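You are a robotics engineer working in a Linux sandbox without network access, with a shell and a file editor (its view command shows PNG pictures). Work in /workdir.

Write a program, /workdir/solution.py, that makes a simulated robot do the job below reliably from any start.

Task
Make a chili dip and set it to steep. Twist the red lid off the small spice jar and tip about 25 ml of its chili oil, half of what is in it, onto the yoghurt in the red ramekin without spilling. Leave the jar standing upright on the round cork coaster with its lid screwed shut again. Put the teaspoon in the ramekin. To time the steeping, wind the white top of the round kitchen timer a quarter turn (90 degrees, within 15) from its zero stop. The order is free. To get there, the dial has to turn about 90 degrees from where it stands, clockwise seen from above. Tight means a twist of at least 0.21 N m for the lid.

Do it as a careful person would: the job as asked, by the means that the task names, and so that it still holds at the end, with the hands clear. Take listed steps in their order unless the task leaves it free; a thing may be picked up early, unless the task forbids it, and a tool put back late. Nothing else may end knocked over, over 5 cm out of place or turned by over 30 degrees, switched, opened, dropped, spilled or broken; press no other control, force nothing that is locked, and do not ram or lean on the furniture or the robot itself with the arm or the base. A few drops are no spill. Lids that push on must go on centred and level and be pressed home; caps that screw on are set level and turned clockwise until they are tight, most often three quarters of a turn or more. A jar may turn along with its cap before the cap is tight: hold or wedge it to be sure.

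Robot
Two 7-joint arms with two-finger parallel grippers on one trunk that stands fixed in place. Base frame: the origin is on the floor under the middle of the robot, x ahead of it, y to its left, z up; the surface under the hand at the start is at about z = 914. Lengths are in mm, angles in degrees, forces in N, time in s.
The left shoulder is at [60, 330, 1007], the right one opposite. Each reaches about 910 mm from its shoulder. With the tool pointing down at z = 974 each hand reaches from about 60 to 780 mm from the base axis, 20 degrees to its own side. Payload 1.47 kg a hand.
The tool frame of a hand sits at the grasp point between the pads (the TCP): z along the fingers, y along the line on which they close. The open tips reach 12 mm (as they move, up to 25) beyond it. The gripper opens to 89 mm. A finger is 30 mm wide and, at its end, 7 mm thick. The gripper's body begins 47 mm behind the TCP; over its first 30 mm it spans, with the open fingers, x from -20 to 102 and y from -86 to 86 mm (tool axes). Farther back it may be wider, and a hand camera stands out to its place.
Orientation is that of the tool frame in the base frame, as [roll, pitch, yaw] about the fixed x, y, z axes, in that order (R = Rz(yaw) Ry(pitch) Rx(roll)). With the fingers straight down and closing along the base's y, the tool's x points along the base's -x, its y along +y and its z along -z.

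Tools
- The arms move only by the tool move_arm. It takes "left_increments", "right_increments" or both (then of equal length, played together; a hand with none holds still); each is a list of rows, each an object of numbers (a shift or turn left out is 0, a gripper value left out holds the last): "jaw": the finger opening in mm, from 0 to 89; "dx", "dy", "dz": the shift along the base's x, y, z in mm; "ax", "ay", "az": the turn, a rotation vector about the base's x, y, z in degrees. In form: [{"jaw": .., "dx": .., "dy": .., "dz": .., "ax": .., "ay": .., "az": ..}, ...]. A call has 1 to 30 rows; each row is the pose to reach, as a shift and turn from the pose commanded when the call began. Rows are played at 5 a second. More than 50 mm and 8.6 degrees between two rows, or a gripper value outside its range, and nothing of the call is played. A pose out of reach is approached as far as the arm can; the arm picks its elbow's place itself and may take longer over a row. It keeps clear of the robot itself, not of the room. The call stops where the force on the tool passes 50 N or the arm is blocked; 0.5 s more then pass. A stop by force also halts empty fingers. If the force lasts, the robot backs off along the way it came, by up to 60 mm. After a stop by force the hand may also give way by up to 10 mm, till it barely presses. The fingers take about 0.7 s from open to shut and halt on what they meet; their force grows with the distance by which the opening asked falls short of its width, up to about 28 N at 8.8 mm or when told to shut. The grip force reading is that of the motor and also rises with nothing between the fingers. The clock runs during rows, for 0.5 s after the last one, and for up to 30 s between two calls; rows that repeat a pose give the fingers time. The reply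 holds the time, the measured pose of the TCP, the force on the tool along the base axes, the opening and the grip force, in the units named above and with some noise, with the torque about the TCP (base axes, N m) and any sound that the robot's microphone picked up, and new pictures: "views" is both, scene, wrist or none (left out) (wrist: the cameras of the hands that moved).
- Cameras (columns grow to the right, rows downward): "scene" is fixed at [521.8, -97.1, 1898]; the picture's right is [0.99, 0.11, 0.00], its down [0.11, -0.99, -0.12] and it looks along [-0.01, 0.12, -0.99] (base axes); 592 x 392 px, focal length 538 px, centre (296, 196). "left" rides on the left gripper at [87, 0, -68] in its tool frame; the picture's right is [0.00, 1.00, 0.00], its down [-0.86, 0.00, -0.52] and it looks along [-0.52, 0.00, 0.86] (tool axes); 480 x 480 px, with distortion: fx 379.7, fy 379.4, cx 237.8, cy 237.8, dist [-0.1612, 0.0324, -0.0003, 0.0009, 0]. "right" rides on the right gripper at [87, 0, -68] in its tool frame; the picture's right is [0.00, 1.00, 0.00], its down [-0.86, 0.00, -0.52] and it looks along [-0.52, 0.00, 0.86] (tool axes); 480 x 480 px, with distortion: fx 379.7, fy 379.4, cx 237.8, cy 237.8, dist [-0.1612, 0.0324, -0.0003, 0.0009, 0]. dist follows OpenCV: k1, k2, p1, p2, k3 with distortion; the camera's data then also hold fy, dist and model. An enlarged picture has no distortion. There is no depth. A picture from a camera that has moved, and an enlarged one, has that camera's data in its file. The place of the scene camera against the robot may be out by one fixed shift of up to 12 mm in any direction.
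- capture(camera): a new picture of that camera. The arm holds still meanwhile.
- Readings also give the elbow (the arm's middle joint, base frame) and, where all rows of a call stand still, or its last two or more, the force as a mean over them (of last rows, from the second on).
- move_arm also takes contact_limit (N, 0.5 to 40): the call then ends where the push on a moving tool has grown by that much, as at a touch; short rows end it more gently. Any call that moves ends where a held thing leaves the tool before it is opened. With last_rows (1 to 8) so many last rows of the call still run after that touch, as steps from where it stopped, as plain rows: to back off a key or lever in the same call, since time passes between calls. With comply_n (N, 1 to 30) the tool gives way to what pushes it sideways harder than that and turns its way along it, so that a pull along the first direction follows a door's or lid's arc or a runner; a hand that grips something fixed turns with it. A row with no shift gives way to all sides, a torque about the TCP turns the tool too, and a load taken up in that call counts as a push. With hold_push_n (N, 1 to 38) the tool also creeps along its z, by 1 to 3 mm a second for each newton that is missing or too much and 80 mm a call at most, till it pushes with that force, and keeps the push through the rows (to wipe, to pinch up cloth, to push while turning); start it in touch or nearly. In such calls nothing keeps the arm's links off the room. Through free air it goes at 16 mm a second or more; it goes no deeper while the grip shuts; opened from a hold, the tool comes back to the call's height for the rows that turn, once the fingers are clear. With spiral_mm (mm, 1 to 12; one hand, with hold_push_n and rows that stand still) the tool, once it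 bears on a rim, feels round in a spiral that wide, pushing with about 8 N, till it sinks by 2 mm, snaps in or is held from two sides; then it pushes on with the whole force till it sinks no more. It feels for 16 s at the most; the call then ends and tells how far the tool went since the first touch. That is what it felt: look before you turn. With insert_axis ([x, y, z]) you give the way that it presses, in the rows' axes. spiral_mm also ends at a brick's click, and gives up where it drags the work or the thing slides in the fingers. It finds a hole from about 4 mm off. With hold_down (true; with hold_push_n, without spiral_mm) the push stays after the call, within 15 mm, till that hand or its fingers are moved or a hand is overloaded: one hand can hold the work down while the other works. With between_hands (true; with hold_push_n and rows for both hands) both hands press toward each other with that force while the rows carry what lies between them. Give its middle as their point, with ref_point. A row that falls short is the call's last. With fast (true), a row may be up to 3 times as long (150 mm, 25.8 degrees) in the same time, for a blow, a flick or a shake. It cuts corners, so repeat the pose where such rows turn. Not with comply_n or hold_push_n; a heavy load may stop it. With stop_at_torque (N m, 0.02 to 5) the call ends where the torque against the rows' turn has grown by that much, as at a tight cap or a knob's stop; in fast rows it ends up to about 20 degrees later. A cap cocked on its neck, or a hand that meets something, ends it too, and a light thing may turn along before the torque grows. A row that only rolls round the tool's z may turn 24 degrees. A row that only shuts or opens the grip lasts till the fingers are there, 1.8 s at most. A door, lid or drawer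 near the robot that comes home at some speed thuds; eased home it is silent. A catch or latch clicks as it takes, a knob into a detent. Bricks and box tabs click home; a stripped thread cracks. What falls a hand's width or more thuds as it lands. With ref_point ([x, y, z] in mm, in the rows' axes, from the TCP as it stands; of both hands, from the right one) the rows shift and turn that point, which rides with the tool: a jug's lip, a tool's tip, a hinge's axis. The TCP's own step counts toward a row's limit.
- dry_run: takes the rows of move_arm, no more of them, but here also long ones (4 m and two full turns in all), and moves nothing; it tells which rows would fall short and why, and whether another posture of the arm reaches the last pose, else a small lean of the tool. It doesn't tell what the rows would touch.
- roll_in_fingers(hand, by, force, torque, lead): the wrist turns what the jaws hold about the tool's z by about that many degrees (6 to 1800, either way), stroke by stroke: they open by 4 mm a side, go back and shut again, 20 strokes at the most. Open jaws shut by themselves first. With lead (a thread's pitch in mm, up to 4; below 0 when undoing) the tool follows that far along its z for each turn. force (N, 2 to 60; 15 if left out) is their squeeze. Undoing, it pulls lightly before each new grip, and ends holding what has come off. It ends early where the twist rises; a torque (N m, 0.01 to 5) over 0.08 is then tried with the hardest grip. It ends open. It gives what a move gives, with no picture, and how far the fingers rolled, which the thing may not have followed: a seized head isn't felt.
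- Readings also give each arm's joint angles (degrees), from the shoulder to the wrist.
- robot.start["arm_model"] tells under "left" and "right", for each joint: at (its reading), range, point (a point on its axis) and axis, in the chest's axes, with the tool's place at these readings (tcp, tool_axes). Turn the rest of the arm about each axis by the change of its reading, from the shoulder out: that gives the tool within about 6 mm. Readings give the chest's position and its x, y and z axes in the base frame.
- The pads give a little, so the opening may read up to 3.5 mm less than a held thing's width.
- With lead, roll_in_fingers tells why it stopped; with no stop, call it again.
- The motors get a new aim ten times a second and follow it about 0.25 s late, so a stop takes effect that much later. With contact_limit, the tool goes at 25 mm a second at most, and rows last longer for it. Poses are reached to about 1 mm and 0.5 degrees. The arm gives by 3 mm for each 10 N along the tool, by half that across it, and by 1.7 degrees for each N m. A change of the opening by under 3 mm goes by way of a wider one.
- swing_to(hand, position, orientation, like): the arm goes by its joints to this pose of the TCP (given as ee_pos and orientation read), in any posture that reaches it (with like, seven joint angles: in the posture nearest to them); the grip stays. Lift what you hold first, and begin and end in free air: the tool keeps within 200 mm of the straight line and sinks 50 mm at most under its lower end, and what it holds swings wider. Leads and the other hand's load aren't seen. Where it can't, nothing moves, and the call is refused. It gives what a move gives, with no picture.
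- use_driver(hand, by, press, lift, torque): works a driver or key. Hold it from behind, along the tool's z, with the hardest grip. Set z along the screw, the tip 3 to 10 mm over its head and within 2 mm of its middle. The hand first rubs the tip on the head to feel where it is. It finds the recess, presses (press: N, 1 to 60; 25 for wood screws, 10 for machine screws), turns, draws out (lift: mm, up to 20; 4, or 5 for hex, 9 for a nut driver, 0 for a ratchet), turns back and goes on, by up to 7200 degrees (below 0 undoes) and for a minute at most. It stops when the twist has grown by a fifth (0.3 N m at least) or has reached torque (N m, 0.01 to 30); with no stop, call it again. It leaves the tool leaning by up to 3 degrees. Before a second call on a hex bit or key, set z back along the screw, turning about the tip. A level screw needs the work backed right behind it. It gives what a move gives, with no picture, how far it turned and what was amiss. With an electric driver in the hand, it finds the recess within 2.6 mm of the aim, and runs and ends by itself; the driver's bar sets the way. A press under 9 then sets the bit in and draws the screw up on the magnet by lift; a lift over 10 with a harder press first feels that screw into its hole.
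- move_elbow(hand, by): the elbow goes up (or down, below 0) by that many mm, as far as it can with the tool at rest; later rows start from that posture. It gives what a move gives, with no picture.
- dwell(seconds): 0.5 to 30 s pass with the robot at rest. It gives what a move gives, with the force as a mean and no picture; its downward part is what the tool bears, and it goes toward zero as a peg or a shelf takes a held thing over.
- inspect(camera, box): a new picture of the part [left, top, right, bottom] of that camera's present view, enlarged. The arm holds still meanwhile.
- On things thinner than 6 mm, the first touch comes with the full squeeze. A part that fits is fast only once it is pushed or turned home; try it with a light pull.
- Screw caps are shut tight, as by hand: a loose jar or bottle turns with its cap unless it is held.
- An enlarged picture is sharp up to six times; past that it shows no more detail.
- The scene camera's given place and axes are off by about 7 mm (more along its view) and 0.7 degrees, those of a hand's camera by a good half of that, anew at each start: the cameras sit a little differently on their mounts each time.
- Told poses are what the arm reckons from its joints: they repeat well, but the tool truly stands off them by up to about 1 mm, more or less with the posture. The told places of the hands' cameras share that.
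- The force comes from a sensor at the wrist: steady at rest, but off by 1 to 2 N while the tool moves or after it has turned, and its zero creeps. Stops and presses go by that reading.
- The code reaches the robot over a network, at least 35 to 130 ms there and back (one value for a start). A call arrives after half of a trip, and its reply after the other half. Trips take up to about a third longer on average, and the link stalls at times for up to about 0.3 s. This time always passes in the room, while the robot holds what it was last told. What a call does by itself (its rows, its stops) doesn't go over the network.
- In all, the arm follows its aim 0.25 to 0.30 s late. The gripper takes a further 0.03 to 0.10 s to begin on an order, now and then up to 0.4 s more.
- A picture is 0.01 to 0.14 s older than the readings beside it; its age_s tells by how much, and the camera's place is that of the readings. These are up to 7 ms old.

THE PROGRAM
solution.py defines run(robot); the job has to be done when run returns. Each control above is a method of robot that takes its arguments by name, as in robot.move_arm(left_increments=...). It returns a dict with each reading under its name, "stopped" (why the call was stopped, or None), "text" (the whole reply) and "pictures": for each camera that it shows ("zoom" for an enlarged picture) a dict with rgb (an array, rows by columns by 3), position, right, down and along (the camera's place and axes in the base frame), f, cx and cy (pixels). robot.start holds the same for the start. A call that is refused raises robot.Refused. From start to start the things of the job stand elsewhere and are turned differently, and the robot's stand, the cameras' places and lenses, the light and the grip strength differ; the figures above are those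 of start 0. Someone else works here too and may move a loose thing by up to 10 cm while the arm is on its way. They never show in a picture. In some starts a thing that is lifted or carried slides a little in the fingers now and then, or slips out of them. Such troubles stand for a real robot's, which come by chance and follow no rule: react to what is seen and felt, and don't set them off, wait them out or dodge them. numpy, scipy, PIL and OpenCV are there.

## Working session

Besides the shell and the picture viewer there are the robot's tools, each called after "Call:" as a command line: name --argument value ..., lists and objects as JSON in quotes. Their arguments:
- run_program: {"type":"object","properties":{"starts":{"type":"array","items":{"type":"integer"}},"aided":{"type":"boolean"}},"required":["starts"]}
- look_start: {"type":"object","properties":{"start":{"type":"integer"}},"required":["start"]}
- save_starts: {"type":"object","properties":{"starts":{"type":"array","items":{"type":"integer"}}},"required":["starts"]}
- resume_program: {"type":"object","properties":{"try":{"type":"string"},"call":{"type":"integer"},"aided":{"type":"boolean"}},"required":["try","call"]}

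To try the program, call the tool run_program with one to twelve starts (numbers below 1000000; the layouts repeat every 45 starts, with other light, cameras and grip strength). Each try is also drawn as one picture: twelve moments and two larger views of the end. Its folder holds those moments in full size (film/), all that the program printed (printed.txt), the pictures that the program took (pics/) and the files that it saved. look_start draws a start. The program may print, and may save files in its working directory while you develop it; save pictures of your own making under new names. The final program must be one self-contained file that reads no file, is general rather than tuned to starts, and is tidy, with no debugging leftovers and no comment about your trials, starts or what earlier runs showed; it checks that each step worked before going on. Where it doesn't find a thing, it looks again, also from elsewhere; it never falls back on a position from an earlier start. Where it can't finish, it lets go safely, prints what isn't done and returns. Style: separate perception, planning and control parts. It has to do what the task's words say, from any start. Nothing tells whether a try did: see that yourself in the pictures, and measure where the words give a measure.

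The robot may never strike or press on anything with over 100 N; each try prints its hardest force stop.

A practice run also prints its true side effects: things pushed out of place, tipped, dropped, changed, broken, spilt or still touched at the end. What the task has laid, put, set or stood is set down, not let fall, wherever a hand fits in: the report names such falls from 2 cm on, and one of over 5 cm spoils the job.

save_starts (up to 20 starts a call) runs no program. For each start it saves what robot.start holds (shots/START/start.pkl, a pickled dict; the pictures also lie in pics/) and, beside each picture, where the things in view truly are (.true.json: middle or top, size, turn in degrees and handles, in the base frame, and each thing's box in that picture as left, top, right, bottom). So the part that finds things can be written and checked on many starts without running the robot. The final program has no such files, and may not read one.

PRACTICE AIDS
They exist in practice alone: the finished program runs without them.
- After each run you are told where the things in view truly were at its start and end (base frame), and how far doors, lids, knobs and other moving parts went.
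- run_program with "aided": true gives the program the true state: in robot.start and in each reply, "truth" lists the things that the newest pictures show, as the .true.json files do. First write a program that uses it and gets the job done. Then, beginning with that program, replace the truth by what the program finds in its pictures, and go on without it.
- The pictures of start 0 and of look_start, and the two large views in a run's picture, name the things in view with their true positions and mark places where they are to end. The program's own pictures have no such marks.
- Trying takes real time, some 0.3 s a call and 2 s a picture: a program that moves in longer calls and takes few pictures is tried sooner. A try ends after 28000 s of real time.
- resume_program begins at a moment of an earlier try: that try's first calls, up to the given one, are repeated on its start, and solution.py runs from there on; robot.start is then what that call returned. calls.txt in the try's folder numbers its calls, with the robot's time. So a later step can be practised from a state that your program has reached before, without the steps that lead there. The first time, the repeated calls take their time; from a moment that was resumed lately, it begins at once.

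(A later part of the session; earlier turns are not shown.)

```bash
cd /workdir; python3 dev/sm.py 023; grep -H "< choose" -B1 runs/023*/log.txt | grep -A1 "approach(teasp" | grep choose | cut -c1-150
```

```text
== 023_start24
   seat_lid < lid_offset = [-0.7 -0.1 -1.1]
   seat_lid < lid_offset = [-0.7 -0.1 -1.1]
   levels 17.40 81.00 21.40 84.33 23.20 twist 0.32 turned 73.31
   pick_up SLID teaspoon in right off [ 7.2 -0.7 -0.1] tilt 7 expected 1
   pick_up SLID teaspoon in right off [ 7.4 -3.3  2.6] tilt 99 expected 42
   read_dial dial read 92.23
== 023_start32
   seat_lid < lid_offset = [ 1.3  0.7 -3.4]
   seat_lid < lid_offset = [ 1.3  0.7 -3.4]
   levels 17.55 81.00 21.50 84.43 23.00 twist 0.33 turned 73.34
   slide_to MOVED kitchen timer [507. 286. 936.] -> [379. 100. 931.] tilt 0
   read_dial dial read 92.08
   slide_to leaves 38.8
   slide_to MOVED round vase [718. 408. 989.] -> [725. 413. 992.] tilt 6
   slide_to VASE tilt 6
   slide_to leaves 41.6
   slide_to MOVED round vase [725. 413. 992.] -> [720. 409. 990.] tilt 2
   slide_to VASE tilt 2
   slide_to MOVED kitchen timer [505. 286. 931.] -> [492. 280. 931.] tilt 0
   slide_to leaves 33.8
== 023_start37
   seat_lid < lid_offset = [-0.7 -0.1  9.7]
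   seat_lid 120 t262 the left tool went since the first touch: [5.3, -0.7, -1.3]
   seat_lid < lid_offset = [2.8 2.6 8.8]
   seat_lid ! seat_lid Trouble("the lid did not go over the jar's neck")
   present SLID spice jar in right off [ 2.  -0.9 -4. ] tilt 4 expected 0
   seat_lid < lid_offset = [-0.3 -0.3  8.6]
   seat_lid 134 t297 the left tool went since the first touch: [1.1, -4.5, -0.4]
   seat_lid < lid_offset = [-0.9 -0.1  8.2]
   seat_lid ! seat_lid Trouble("the lid did not go over the jar's neck")
   seat_lid < lid_offset = [ 0.5 -0.9  7.7]
   seat_lid 148 t324 the left tool went since the first touch: [-1.4, 0.4, -10.4] stopped in row 3 (left hand): it sank and bears again, or is held from two sides
   seat_lid < lid_offset = [ 3.4 -0.6 -2.4]
   levels 17.30 81.00 20.70 85.54 23.30 twist 0.35 turned 74.74
   pick_up MOVED teaspoon [ 737. -264.  921.] -> [ 660. -302.  921.] tilt 18
   tour MOVED teaspoon [ 660. -302.  921.] -> [ 385. -214.  921.] tilt 18
   tour SLID teaspoon in left off [ 0.5  0.3 -0.6] tilt 18 expected 0
   slide_to leaves 6.1
   slide_to leaves 0.1
   slide_to leaves 6.0
   slide_to MOVED kitchen timer [522. 302. 931.] -> [528. 304. 931.] tilt 0
   slide_to leaves 12.1
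   slide_to leaves 7.3
   slide_to MOVED kitchen timer [528. 304. 931.] -> [532. 307. 931.] tilt 0
   slide_to leaves 12.9
   slide_to leaves 8.0
   slide_to SLID kitchen timer in left off [-8.1  0.1  6.9] tilt 0 expected 0
   slide_to leaves 8.0
   slide_to MOVED kitchen timer [532. 308. 935.] -> [369. 226. 931.] tilt 0
   read_dial dial read 94.47
== 023_start39
   seat_lid < lid_offset = [-0.   0.3 -0.1]
   seat_lid < lid_offset = [-0.   0.3 -0.1]
   levels 17.90 81.00 21.80 84.53 23.60 twist 0.34 turned 73.25
   pick_up MOVED teaspoon [ 752. -305.  921.] -> [ 737. -386.  921.] tilt 0
   slide_to MOVED kitchen timer [691. 209. 936.] -> [481.  60. 931.] tilt 0
   read_dial dial read 94.06
runs/023_start24/log.txt:< choose = (right,opt(2 P[454.5 -42.  938.8]y-44s[0. 0.] w81 m188))
runs/023_start32/log.txt:< choose = (right,opt(90 P[ 754.8 -272.1  938.7]y-89s[5.  0.3] w93 m13))
runs/023_start37/log.txt:< choose = (right,opt(70 P[ 729.8 -282.3  938.8]y71s[0. 0.] w293 m15))
runs/023_start39/log.txt:< choose = (right,opt(61 P[ 747.3 -247.7  942.8]y91s[-8.3 29.3] w276 m14))
```

```bash
cd /workdir; F='s/stopped in row/STOP/; s/hand): the force on the tool.*//; s/; the commanded.*//'; grep -n "> put_back" -A48 runs/023_start32/log.txt | sed "$F" | cut -c1-200 | grep -v "note(" | head -60
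```

```text
413:> put_back()
414-> slide_to([506.6 286.6 914. ])
415-> approach(timer, (.,.))
416-< choose = (right,opt(26 P[370.7  95.7 973. ]y18s[ -0. -30.] w35 m245))
417-   260 t472 r n21  p[317.7, 78.4, 1068.5] o[-179.9, 30.1, -161.7] F[-0.2, -0.1, 0.4] T[0.0, -0.01, 0.0] w88.9 j7 -123.0
418-   262 capture right t473
419-      dial 91.6
421-< note_near(coaster) = P[636.4 197.8 914. ]y0z[ 0.   0.  57.3]
423-< note_near(jar) = P[642.1 199.7 920. ]y0z[ 0.   0.  57.3]
425-< note_near(timer) = P[380.1  98.4 914. ]y0z[ 0.   0.  57.3]
426-   263 t474 r n2  p[317.8, 78.2, 1068.6] o[-179.9, 30.1, -161.7] F[-0.2, -0.1, 0.4] T[0.01, 0.0, 0.0] w80.0 j7 -123.0
427-   264 t478 r n16 {'contact_limit': 6.0} p[356.6, 90.4, 1003.1] o[-179.9, 30.0, -161.8] F[-0.1, -0.1, -0.3] T[0.02, -0.03, 0.0] w80.0 j7 -119.0
428-   266 capture right t479
429-      dial 90.9
431-< note_near(coaster) = P[640.2 199.9 914. ]y0z[ 0.   0.  57.3]
433-< note_near(jar) = P[642.1 199.7 920. ]y0z[ 0.   0.  57.3]
435-< note_near(timer) = P[380.3  98.4 914. ]y0z[ 0.   0.  57.3]
436-< approach = (right,P[373.2  96.1 973. ]y18s[ -0. -30.])
437-> grasp(right, P[373.2  96.1 973. ]y18s[ -0. -30.], dial, 62.00)
438-   267 t482 r n8 {'contact_limit': 6.0} p[372.9, 95.5, 972.9] o[-179.9, 30.1, -161.7] F[-0.4, -0.2, 0.3] T[0.02, -0.03, 0.01] w80.0 j7 -116.2
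439-   268 t483 r n3  p[372.8, 95.7, 973.3] o[-179.9, 30.1, -161.6] F[-0.3, -0.3, 0.5] T[0.04, -0.01, 0.04] w62.0 j7 -116.2
440-   269 t484 r n2  p[373.1, 95.6, 978.2] o[-179.9, 30.0, -161.7] F[0.1, 0.1, -1.6] T[-0.01, 0.04, 0.01] w62.0 j7 -117.0
441-   270 t494 r n23 {'contact_limit': 5.0} p[499.0, 284.0, 979.1] o[-179.9, 30.0, -161.7] F[-0.8, -0.7, -1.9] T[-0.01, 0.03, 0.0] w62.0 j7 -123.5
442-      in leaves 19
443-      dial 89.4
444-      held kitchen timer in right off [ 1.1  0.1 -0.5] tilt 0 expected 0
445-      timer yaw -2.0
446-      leaves 38.8
447-      MOVED round vase [718. 408. 989.] -> [725. 413. 992.] tilt 6
448-      VASE tilt 6
449-   272 t496 r n8 {'contact_limit': 3.0} p[499.0, 284.0, 973.4] o[-179.9, 30.1, -161.7] F[-0.9, -0.5, 0.2] T[0.0, -0.04, 0.01] w62.0 j7 -123.0 STOP 8 (right 
450-      in leaves 21
451-      dial 89.1
452-      held kitchen timer in right off [ 1.3  0.1 -0.3] tilt 0 expected 0
453-      timer yaw -3.0
454-      leaves 41.6
455-      MOVED round vase [725. 413. 992.] -> [720. 409. 990.] tilt 2
456-      VASE tilt 2
457-   274 t498 r n2  p[499.9, 284.4, 973.3] o[-179.9, 30.1, -161.7] F[-0.2, -0.3, 0.0] T[0.04, -0.03, 0.01] w80.0 j7 -123.1
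458-      in leaves 23
459-      dial 88.9
460-      MOVED kitchen timer [505. 286. 931.] -> [492. 280. 931.] tilt 0
461-      leaves 33.8
```

```bash
cd /workdir && F='s/stopped in row/STOP/; s/hand): the force on the tool.*//; s/; the commanded.*//'; grep -n "> shut()" -A22 runs/023_start37/log.txt | sed "$F" | cut -c1-200 | grep -v "note(" | head -75; grep -n "refit_held\|spice jar in right" runs/023_start37/log.txt | head -4; grep "> take_lid_off" -A22 runs/023_start37/log.txt | sed "$F" | cut -c1-160 | grep -v "^>"
```

```text
159:> shut()
160-> present()
161-   109 t224 r n16  p[400.3, -80.1, 1160.7] o[-179.9, 44.9, 172.1] F[-0.6, -0.2, -1.9] T[0.0, -0.12, 0.03] w41.7 j7 -110.6
162-   110 t228 r n21  p[499.7, 40.4, 1105.6] o[-35.7, 90.0, -43.8] F[-0.6, 0.0, -1.6] T[0.0, -0.01, 0.02] w41.7 j7 -52.1
163-   112 capture right t230
164-      held spice jar in right off [-0.7  0.  -0.1] tilt 0 expected 0
165-      held lid in left off [ 1.2 -0.1 -0.1] tilt 0 expected 0
166-< refit_held jar [45.  0.  3.] -> [43.  -0.   6.5]
167-> seat_lid()
168-   113 t234 l n17  p[506.5, 38.7, 1271.8] o[169.1, 8.9, 95.9] F[0.0, -0.1, -0.5] T[0.0, -0.03, 0.01] w39.2 j7 129.7
169-   115 capture left t235
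170-      SLID spice jar in right off [ 2.2 -0.9 -3.4] tilt 0 expected 0
171-      held lid in left off [ 1.3 -0.4 -0.1] tilt 14 expected 14
172-< refit_held lid [ -0.3  -0.  109.1] -> [ -0.8   0.  110.9]
173-   116 t237 l n5  p[506.3, 39.7, 1199.2] o[-179.8, 0.0, 96.8] F[-0.2, 0.3, -0.2] T[-0.05, -0.04, -0.01] w39.2 j7 129.5
174-   118 t242 l n17 {'contact_limit': 4.0} p[506.1, 39.3, 1182.3] o[-179.9, 0.0, 96.8] F[0.1, -0.1, 0.5] T[0.01, 0.03, 0.01] w39.2 j7 129.6 STOP 15 (left 
175-   119 t245 l n12 {'hold_push_n': 6.0} p[506.3, 39.2, 1181.4] o[-179.9, 0.2, 96.8] F[-0.8, 0.0, 5.9] T[0.04, 0.1, 0.0] w39.2 j7 129.5
176-< lid_offset = [-0.7 -0.1  9.7]
177-   120 t262 l n3 {'hold_push_n': 9.0, 'spiral_mm': 6.0} p[511.6, 38.6, 1179.7] o[179.8, 0.3, 97.1] F[-1.2, 3.7, 8.0] T[-0.09, 0.15, -0.06] w39.2 j7 129.6 the left tool went since the first touch: 
178-< lid_offset = [2.8 2.6 8.8]
179-! seat_lid Trouble("the lid did not go over the jar's neck")
180-> withdraw()
181:> shut()
182-> present()
183-   122 t264 r n1  p[502.2, 38.4, 1103.2] o[134.8, 89.7, 126.6] F[3.2, -5.3, -12.7] T[0.42, 0.13, 0.06] w41.2 j7 -51.6
184-   124 capture right t265
185-      SLID spice jar in right off [ 2.  -0.9 -4. ] tilt 4 expected 0
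186-      held lid in left off [ 0.5 -0.1 -0.7] tilt 0 expected 0
187-< refit_held jar [43.  -0.   6.5] -> [44.3 -0.   4.9]
188-> seat_lid()
189-   125 t267 l n7  p[505.1, 35.2, 1264.3] o[169.6, 8.5, 96.7] F[0.3, -0.1, -0.5] T[0.02, 0.03, 0.0] w39.2 j7 130.8
190-   127 t269 l n1  p[504.8, 36.5, 1269.0] o[169.7, 8.5, 96.2] F[0.3, 0.1, -0.2] T[-0.02, 0.03, 0.0] w39.2 j7 130.2
191-   129 capture left t270
192-      SLID spice jar in right off [ 2.  -0.2 -3.4] tilt 5 expected 0
193-      held lid in left off [ 0.7 -0.5 -0.6] tilt 13 expected 13
194-< refit_held lid [ -0.3  -0.  109.1] -> [ -0.7   0.  111.2]
195-   130 t272 l n5  p[500.5, 42.6, 1202.0] o[-179.9, 0.1, 97.0] F[-0.3, 0.2, 0.3] T[-0.03, -0.05, 0.01] w39.2 j7 129.8
196-   132 t277 l n17 {'contact_limit': 4.0} p[500.6, 42.1, 1182.9] o[-179.8, 0.1, 97.0] F[-0.1, -0.1, 0.8] T[0.01, 0.0, -0.01] w39.2 j7 129.8 STOP 16 (left 
197-   133 t280 l n12 {'hold_push_n': 6.0} p[500.1, 42.3, 1181.3] o[-180.0, 0.2, 97.0] F[0.7, -0.6, 6.1] T[0.08, 0.06, 0.0] w39.2 j7 129.9
198-< lid_offset = [-0.3 -0.3  8.6]
199-   134 t297 l n3 {'hold_push_n': 9.0, 'spiral_mm': 6.0} p[501.3, 37.9, 1180.8] o[179.7, -0.1, 97.0] F[0.1, 5.0, 8.0] T[0.1, 0.11, -0.03] w39.2 j7 130.3 the left tool went since the first touch: [1
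200-< lid_offset = [-0.9 -0.1  8.2]
201-! seat_lid Trouble("the lid did not go over the jar's neck")
202-> withdraw()
203:> shut()
204-> present()
205-   136 t299 r n1  p[499.4, 39.6, 1104.2] o[173.5, 90.0, 165.5] F[-0.2, -5.6, -10.6] T[0.3, -0.04, 0.03] w41.2 j7 -51.7
206-   138 capture right t300
207-      SLID spice jar in right off [ 2.5 -0.2 -3.9] tilt 5 expected 0
208-      held lid in left off [ 0.8 -0.5 -0.5] tilt 0 expected 0
209-< refit_held jar [43.  -0.   6.5] -> [44.8  0.   4.8]
210-> seat_lid()
211-   139 t302 l n7  p[499.7, 36.6, 1265.4] o[170.5, 8.6, 95.9] F[0.4, -0.1, -0.5] T[0.01, 0.04, -0.01] w39.2 j7 130.1
212-   141 t304 l n1  p[500.2, 39.1, 1270.2] o[169.9, 8.3, 96.4] F[0.3, -0.3, -0.6] T[0.05, 0.02, 0.01] w39.2 j7 130.4
213-   143 capture left t305
214-      SLID spice jar in right off [ 2.8  0.2 -3.9] tilt 5 expected 0
215-      held lid in left off [ 1.3  0.4 -0.1] tilt 13 expected 13
216-< refit_held lid [ -0.3  -0.  109.1] -> [ -1.    0.  111.1]
217-   144 t307 l n5  p[498.1, 43.5, 1201.7] o[179.8, -0.3, 97.0] F[0.0, -0.2, 0.3] T[0.04, 0.01, -0.01] w39.2 j7 130.0
218-   146 t312 l n17 {'contact_limit': 4.0} p[497.9, 43.4, 1181.9] o[179.8, -0.3, 97.0] F[0.1, -0.3, 1.1] T[0.02, 0.01, 0.01] w39.2 j7 130.1 STOP 16 (left 
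219-   147 t315 l n12 {'hold_push_n': 6.0} p[497.9, 43.2, 1181.1] o[179.6, 0.0, 97.0] F[-0.2, -0.1, 6.2] T[0.0, 0.07, 0.01] w39.2 j7 130.1
220-< lid_offset = [ 0.5 -0.9  7.7]
221-   148 t324 l n3 {'hold_push_n': 9.0, 'spiral_mm': 6.0} p[496.4, 43.7, 1170.5] o[177.3, 0.2, 96.9] F[0.2, 0.3, 1.9] T[0.0, 0.03, -0.01] w39.2 j7 130.6 the left tool went since the first touch: [-1
222-< lid_offset = [ 3.4 -0.6 -2.4]
223-   149 t328 l n16 {'hold_push_n': 5.0, 'stop_at_torque': 0.3} p[494.9, 44.9, 1166.1] o[-176.3, -0.1, -93.0] F[4.3, 0.4, 4.8] T[-0.1, -0.36, 0.04] w39.2 j7 -57.5
224-> tighten_lid()
225-> grip_lid_squarely(172.00)
75:      held spice jar in right off [ 0.1 -0.8 -0.5] tilt 0 expected 0
76:< refit_held jar [45.  0.  3.] -> [45.  -0.   1.3]
101:      held spice jar in right off [-0.4 -0.  -0.4] tilt 55 expected 55
111:      held spice jar in right off [-0.5 -0.  -0.5] tilt 55 expected 55
   62 t127 l n2  p[503.4, 40.0, 1168.9] o[180.0, -0.2, -98.0] F[-0.3, -0.5, -0.2] T[0.08, -0.04, 0.0] w57.7 j7 -62.1
   63 t128 l n2  p[503.4, 40.0, 1168.9] o[180.0, -0.2, -98.0] F[-0.5, -0.6, -0.2] T[0.09, -0.07, 0.0] w57.7 j7 -62.1
   65 dwell LF[-0.1, -0.6, -0.2] LT[0.1, -0.01, 0.0] RF[-0.2, -0.1, 0.4] RT[0.01, 0.06, 0.02]
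   66 t132 l n3  p[503.4, 40.0, 1169.1] o[180.0, -0.1, -98.0] F[-0.3, -0.6, -0.3] T[0.05, -0.05, -0.01] w38.9 j7 -62.0
   67 dwell LF[-0.3, -0.8, -0.2] LT[0.07, -0.04, 0.0] RF[-0.3, 0.3, 0.3] RT[0.06, 0.05, -0.05]
   68 t135 l n2  p[503.4, 40.0, 1169.0] o[180.0, -0.1, -98.0] F[-0.2, -0.8, -0.4] T[0.12, -0.03, -0.01] w57.7 j7 -62.0
   69 t138 l n15  p[503.5, 39.7, 1169.1] o[179.7, 0.1, 171.9] F[0.2, 0.8, -0.1] T[-0.11, 0.04, 0.01] w57.7 j7 -150.1
   71 dwell LF[0.0, 0.8, 0.0] LT[-0.13, 0.01, 0.0] RF[-0.5, 0.2, 0.4] RT[0.01, 0.06, -0.02]
   72 t143 l n3  p[503.2, 39.0, 1169.4] o[179.8, 0.1, 171.9] F[0.1, 0.0, 0.0] T[-0.17, 0.01, 0.01] w39.2 j7 -150.1
   73 dwell LF[0.3, -0.2, 0.2] LT[-0.15, 0.03, 0.01] RF[-0.4, 1.3, 0.4] RT[-0.02, 0.06, -0.03]
   74 t149 l n24  p[503.5, 39.3, 1172.4] o[179.9, 0.1, 97.0] F[-0.5, -1.4, -0.4] T[0.05, 0.0, 0.0] w39.2 j7 129.6
   75 t152 l n10 {'contact_limit': 7.0} p[504.0, 39.8, 1197.3] o[179.9, 0.1, 97.0] F[0.2, -0.4, 0.1] T[0.06, 0.01, 0.0] w39.2 j7 129.5
   76 t156 l n16  p[339.6, 330.2, 1099.9] o[-179.9, -0.1, 69.9] F[0.0, -0.7, 0.1] T[0.1, -0.01, 0.0] w39.2 j7 84.1
   77 t161 r n21  p[399.8, -79.2, 1160.4] o[179.7, 44.9, 172.1] F[-0.4, 0.0, -2.2] T[-0.02, -0.11, 0.0] w42.0 j7 -110.8
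< choose = (right,opt(0 P[ 329.9   36.8 1060.5]y13s[ -0. -35.] w41 m269))
   79 t165 r n16  p[330.2, 36.8, 1060.6] o[-179.8, 34.9, -166.9] F[-0.8, -0.1, -2.0] T[-0.01, -0.12, -0.01] w42.0 j7 -116.0
```

```bash
cd /workdir && wc -l src/*.py && cat src/p0_geometry.py src/p1_camera.py
```

```text
  136 src/p0_geometry.py
  184 src/p1_camera.py
  259 src/p2_things.py
  109 src/p3_measure.py
  422 src/p4_plan.py
  184 src/p5_control.py
  700 src/p6_task.py
 1994 total
"""Make a chili dip and set it to steep.

The left hand lifts the jar by its lid and the right hand takes it round the body. The
left hand unscrews the lid, the right hand pours, the left hand screws the lid on again
and stands the jar on the coaster. The spoon follows, and the timer comes last because
it runs down. Lengths are in mm, angles in degrees, forces in N.
"""
import functools
import itertools
import math
from dataclasses import dataclass

import cv2
import numpy as np
from scipy import ndimage
from scipy.optimize import least_squares
from scipy.spatial import ConvexHull
from scipy.spatial.transform import Rotation

# ======================================================================================
# Geometry
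# ======================================================================================

UP = np.array([0.0, 0.0, 1.0])
FINGERS_DOWN = np.diag([-1.0, 1.0, -1.0])
SIDES = {"left": 1, "right": -1}


def turn(vector):
    """The rotation matrix of a rotation vector in degrees."""
    return cv2.Rodrigues(np.radians(np.asarray(vector, float)))[0]


def turn_of(matrix):
    """The rotation vector, in degrees, of a rotation matrix."""
    return Rotation.from_matrix(matrix).as_rotvec(degrees=True)


def unit(vector):
    return np.asarray(vector, float) / np.linalg.norm(vector)


def heading(yaw):
    return np.array([math.cos(math.radians(yaw)), math.sin(math.radians(yaw)), 0.0])


def yaw_of(vector):
    return math.degrees(math.atan2(vector[1], vector[0]))


def wrap(angle):
    return (angle + 180.0) % 360.0 - 180.0


def angle_between(a, b):
    return math.degrees(math.acos(np.clip(unit(a) @ unit(b), -1.0, 1.0)))


def turn_between(a, b):
    """The shortest rotation vector that takes direction a to direction b."""
    axis = np.cross(a, b)
    return axis / max(np.linalg.norm(axis), 1e-12) * angle_between(a, b)


def level_distance(a, b):
    return math.hypot(a[0] - b[0], a[1] - b[1])


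def at_height(point, z):
    return np.array([point[0], point[1], z], float)


def tool_axes(yaw, lean=0.0):
    """Fingers down with the camera facing yaw; lean swings the fingers toward yaw."""
    return turn([0, 0, yaw]) @ turn([0, -lean, 0]) @ FINGERS_DOWN


@dataclass
class Pose:
    p: np.ndarray
    R: np.ndarray

    def to_base(self, local):
        return np.asarray(local) @ self.R.T + self.p

    def to_local(self, point):
        return (np.asarray(point) - self.p) @ self.R

    def shifted(self, shift):
        return Pose(self.p + shift, self.R)

    def advanced(self, distance):
        return self.shifted(self.R[:, 2] * distance)

    def rolled(self, angle):
        return Pose(self.p, self.R @ turn([0, 0, angle]))

    def swung(self, rotation):
        return Pose(self.p, turn(rotation) @ self.R)

    def carrying(self, inner):
        """The pose of something that has the inner pose in this frame."""
        return Pose(self.to_base(inner.p), self.R @ inner.R)

    def seeing(self, outer):
        """The pose, in this frame, of something that has the outer pose."""
        return Pose(self.to_local(outer.p), self.R.T @ outer.R)

    @property
    def yaw(self):
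        """Where the camera faces once the fingers are swung back to straight down."""
        return yaw_of(-(turn(turn_between(self.R[:, 2], -UP)) @ self.R)[:, 0])

    @property
    def swing(self):
        """The rotation vector that swings the fingers from straight down, before the yaw."""
        return turn([0, 0, -self.yaw]) @ turn_between(-UP, self.R[:, 2])

    def is_near(self, other, distance, angle):
        return (np.linalg.norm(self.p - other.p) <= distance
                and np.linalg.norm(turn_of(self.R @ other.R.T)) <= angle)

    @staticmethod
    def placing(local, point, axes):
        """The pose with these axes that brings a point of the tool to a place."""
        return Pose(np.asarray(point, float) - axes @ local, axes)


def blend(a, b, step, angle_step):
    """Evenly spaced poses after a, up to and with b."""
    rotation = turn_of(b.R @ a.R.T)
    count = max(1, math.ceil(max(np.linalg.norm(b.p - a.p) / step,
                                 np.linalg.norm(rotation) / angle_step)))
    return [Pose(a.p + (b.p - a.p) * k / count, turn(rotation * k / count) @ a.R)
            for k in range(1, count + 1)]


# ======================================================================================
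# Perception: cameras
# ======================================================================================

COUNTER_Z = 914.0
WORK_AREA = ((180.0, 940.0), (-560.0, 560.0))
THING_AREA = ((230.0, 880.0), (-500.0, 530.0))


def ramp(values, low, high):
    return np.clip((values - low) / (high - low), 0.0, 1.0)


class View:
    """A picture from a hand's camera. The mount is the camera's measured error: a shift and
    a rotation vector along its own axes. The tint is the counter's colour in that camera.
    Each blocker holds the corners of something in the way: a finger or what it holds."""

    def __init__(self, picture, camera, mount=None, tint=None, blockers=()):
        self.picture, self.camera, self.rgb = picture, camera, picture["rgb"]
        self.tint, self.blockers = tint, blockers
        told = np.column_stack([picture["right"], picture["down"], picture["along"]])
        mount = np.zeros(6) if mount is None else mount
        self.position = np.asarray(picture["position"], float) + told @ mount[:3]
        self.axes = told @ turn(mount[3:])
        self.focal = np.array([picture["f"], picture.get("fy", picture["f"])], float)
        self.centre = np.array([picture["cx"], picture["cy"]], float)
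        self.lens = np.asarray(picture.get("dist", np.zeros(5)), float)
        self.size = np.array(self.rgb.shape[1::-1])

    def calibrated(self, mount, tint=None):
        return View(self.picture, self.camera, mount, tint, self.blockers)

    def blocked(self):
        mask = np.zeros(self.rgb.shape[:2], np.uint8)
        for corners in self.blockers:
            cv2.fillConvexPoly(mask, cv2.convexHull(self.project(corners).astype(np.int32)), 255)
        return cv2.dilate(mask, np.ones((21, 21), np.uint8))

    def colours(self):
        """How much each pixel looks like each material, from 0 to 1."""
        def shades(blur):
            smooth = cv2.GaussianBlur(self.rgb.astype(np.float32), (0, 0), blur)
            red, green, blue = np.moveaxis(np.log((smooth + 8) / (self.tint + 8)), -1, 0)
            return green, red - green, blue - green

        light, warm, cool = shades(0.6)
        maps = {"red": ramp(warm, 0.25, 0.6),
                "white": ramp(light, 0.4, 0.8) * ramp(warm, 0.3, 0.0) * ramp(cool, -0.1, 0.05),
                "steel": np.maximum(ramp(light, 0.25, 0.7), ramp(cool - warm, 0.15, 0.35))}
        maps["jar"] = np.maximum(maps["red"], maps["white"])
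        maps["oil"] = np.maximum(ramp(light, 0.35, -0.15), ramp(warm, 0.1, 0.3))
        maps["leaves"] = cv2.blur(ramp(warm, -0.08, -0.2) * ramp(cool, 0.12, 0.02), (25, 25))
        light, warm, cool = shades(1.5)
        maps["cork"] = (ramp(light, 0.25, 0.6) * ramp(cool, 0.08, 0.0)
                        * ramp(warm, 0.35, 0.2) * ramp(warm, -0.15, -0.07))
        maps["counter"] = (ramp(np.abs(light), 0.6, 0.35) * ramp(np.abs(warm), 0.25, 0.12)
                           * ramp(np.abs(cool), 0.3, 0.18))
        return {name: image.astype(np.float32) for name, image in maps.items()}

    def project(self, points):
        """Pixels of points; those behind or far beside the camera land outside."""
        local = (np.asarray(points, float) - self.position) @ self.axes
        depth = np.maximum(local[..., 2], 1.0)
        x = np.clip(local[..., 0] / depth, -1.3, 1.3)
        y = np.clip(local[..., 1] / depth, -1.3, 1.3)
        k1, k2, p1, p2, k3 = self.lens
        r2 = x * x + y * y
        radial = 1 + r2 * (k1 + r2 * (k2 + r2 * k3))
        pixels = np.stack([x * radial + 2 * p1 * x * y + p2 * (r2 + 2 * x * x),
                           y * radial + 2 * p2 * x * y + p1 * (r2 + 2 * y * y)], -1)
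        return np.where(local[..., 2:] > 1.0, pixels * self.focal + self.centre, -1e3)

    def local_rays(self, pixels):
        pixels = np.asarray(pixels, float)
        flat = ((pixels - self.centre) / self.focal).reshape(-1, 1, 2)
        ideal = cv2.undistortPoints(flat, np.eye(3), self.lens).reshape(pixels.shape)
        return np.concatenate([ideal, np.ones(pixels.shape[:-1] + (1,))], -1)

    def on_level(self, pixels, z):
        """Where the rays through these pixels meet the level plane at height z."""
        rays = self.local_rays(pixels) @ self.axes.T
        return self.position + rays * (z - self.position[2]) / np.minimum(rays[..., 2:], -1e-3)

    def mm_per_pixel(self, point):
        return np.linalg.norm(np.asarray(point) - self.position) / self.focal[0]

    def inside(self, pixels, margin=1.0):
        return np.all((pixels >= margin) & (pixels <= self.size - 1 - margin), axis=-1)

    def clear(self, pixels):
        """Whether pixels are in the picture with nothing of the hand's in the way."""
        return self.inside(pixels) & (sample(self.blocked, pixels) == 0)

    def read(self, colour, points):
        """A colour map's values at these points, and which of the points are in view."""
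        pixels = self.project(points)
        return sample(self.colours[colour], pixels), self.clear(pixels)


def sample(image, pixels):
    grid = np.asarray(pixels, np.float32).reshape(-1, pixels.shape[-2], 2)
    values = cv2.remap(image, grid, None, cv2.INTER_LINEAR, borderMode=cv2.BORDER_REPLICATE)
    return values.reshape(pixels.shape[:-1] + image.shape[2:])


def level_grid(area, z, cell):
    """Points of a level plane; the first index runs along x and the second along y."""
    x, y = np.meshgrid(np.arange(*area[0], cell), np.arange(*area[1], cell), indexing="ij")
    return np.stack([x, y, np.full_like(x, z)], -1)


def counter_tint(views):
    """The usual colour of the counter in these views of one camera."""
    grid = level_grid(THING_AREA, COUNTER_Z, 8.0)
    projected = [(view, view.project(grid)) for view in views]
    return np.median(np.concatenate([sample(view.rgb, pixels)[view.clear(pixels)]
                                     for view, pixels in projected]), 0).astype(np.float32)


def counter_texture(view, grid):
    """The fine pattern of the picture laid onto the counter's plane, and where it is sharp."""
    pixels = view.project(grid)
    grey = np.log(view.rgb.astype(np.float32).mean(2) + 20)
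    flat = sample(grey, pixels)
    pattern = cv2.GaussianBlur(flat, (0, 0), 0.8) - cv2.GaussianBlur(flat, (0, 0), 3.0)
    sight = view.position - grid
    steep = sight[..., 2] > 0.5 * np.linalg.norm(sight, axis=-1)
    return pattern, view.clear(pixels) & steep


def parabola_peak(before, at, after):
    return 0.5 * (before - after) / np.minimum(before - 2 * at + after, -1e-9)


def match_counter(views, cell=1.25, half=14, reach=13, spacing=30):
    """Spots of the counter seen in two views: (view, view, pixels, pixels) for each pair."""
    grid = level_grid(WORK_AREA, COUNTER_Z, cell)
    textures = [counter_texture(view, grid) for view in views]
    wide = half + reach
    kernel = np.ones((2 * wide + 1,) * 2, np.uint8)
    usable = [cv2.erode(seen.astype(np.uint8), kernel, borderValue=0) for _, seen in textures]
    pairs = []
    for a, b in itertools.combinations(range(len(views)), 2):
        first, second = [], []
        for i, j in np.argwhere((usable[a] & usable[b])[::spacing, ::spacing]) * spacing:
            score = cv2.matchTemplate(
                textures[b][0][i - wide:i + wide + 1, j - wide:j + wide + 1],
                textures[a][0][i - half:i + half + 1, j - half:j + half + 1],
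                cv2.TM_CCOEFF_NORMED)
            u, v = np.unravel_index(score.argmax(), score.shape)
            if score[u, v] > 0.5 and 0 < u < 2 * reach and 0 < v < 2 * reach:
                shift = np.array([u - reach + parabola_peak(*score[u - 1:u + 2, v]),
                                  v - reach + parabola_peak(*score[u, v - 1:v + 2]), 0.0])
                first.append(grid[i, j])
                second.append(grid[i, j] + shift * cell)
        if len(first) >= 5:
            pairs.append((a, b, views[a].project(first), views[b].project(second)))
    return pairs


def calibrate_mounts(views):
    """The mount errors of both hand cameras that make their views of the counter agree."""
    pairs = match_counter(views)
    prior = np.tile([4.0, 4.0, 4.0, 0.5, 0.5, 0.5], 2)

    def mounts_of(values):
        return {"left": values[:6], "right": values[6:]}

    def disagreement(values):
        mounts = mounts_of(values)
        placed = [view.calibrated(mounts[view.camera]) for view in views]
        gaps = [(placed[a].on_level(first, COUNTER_Z) - placed[b].on_level(second, COUNTER_Z))
                [:, :2].ravel() for a, b, first, second in pairs]
        return np.concatenate(gaps + [values / prior])

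    values = np.zeros(12)
    for scale in (4.0, 0.7):
        values = least_squares(disagreement, values, loss="cauchy", f_scale=scale).x
    return mounts_of(values)
```

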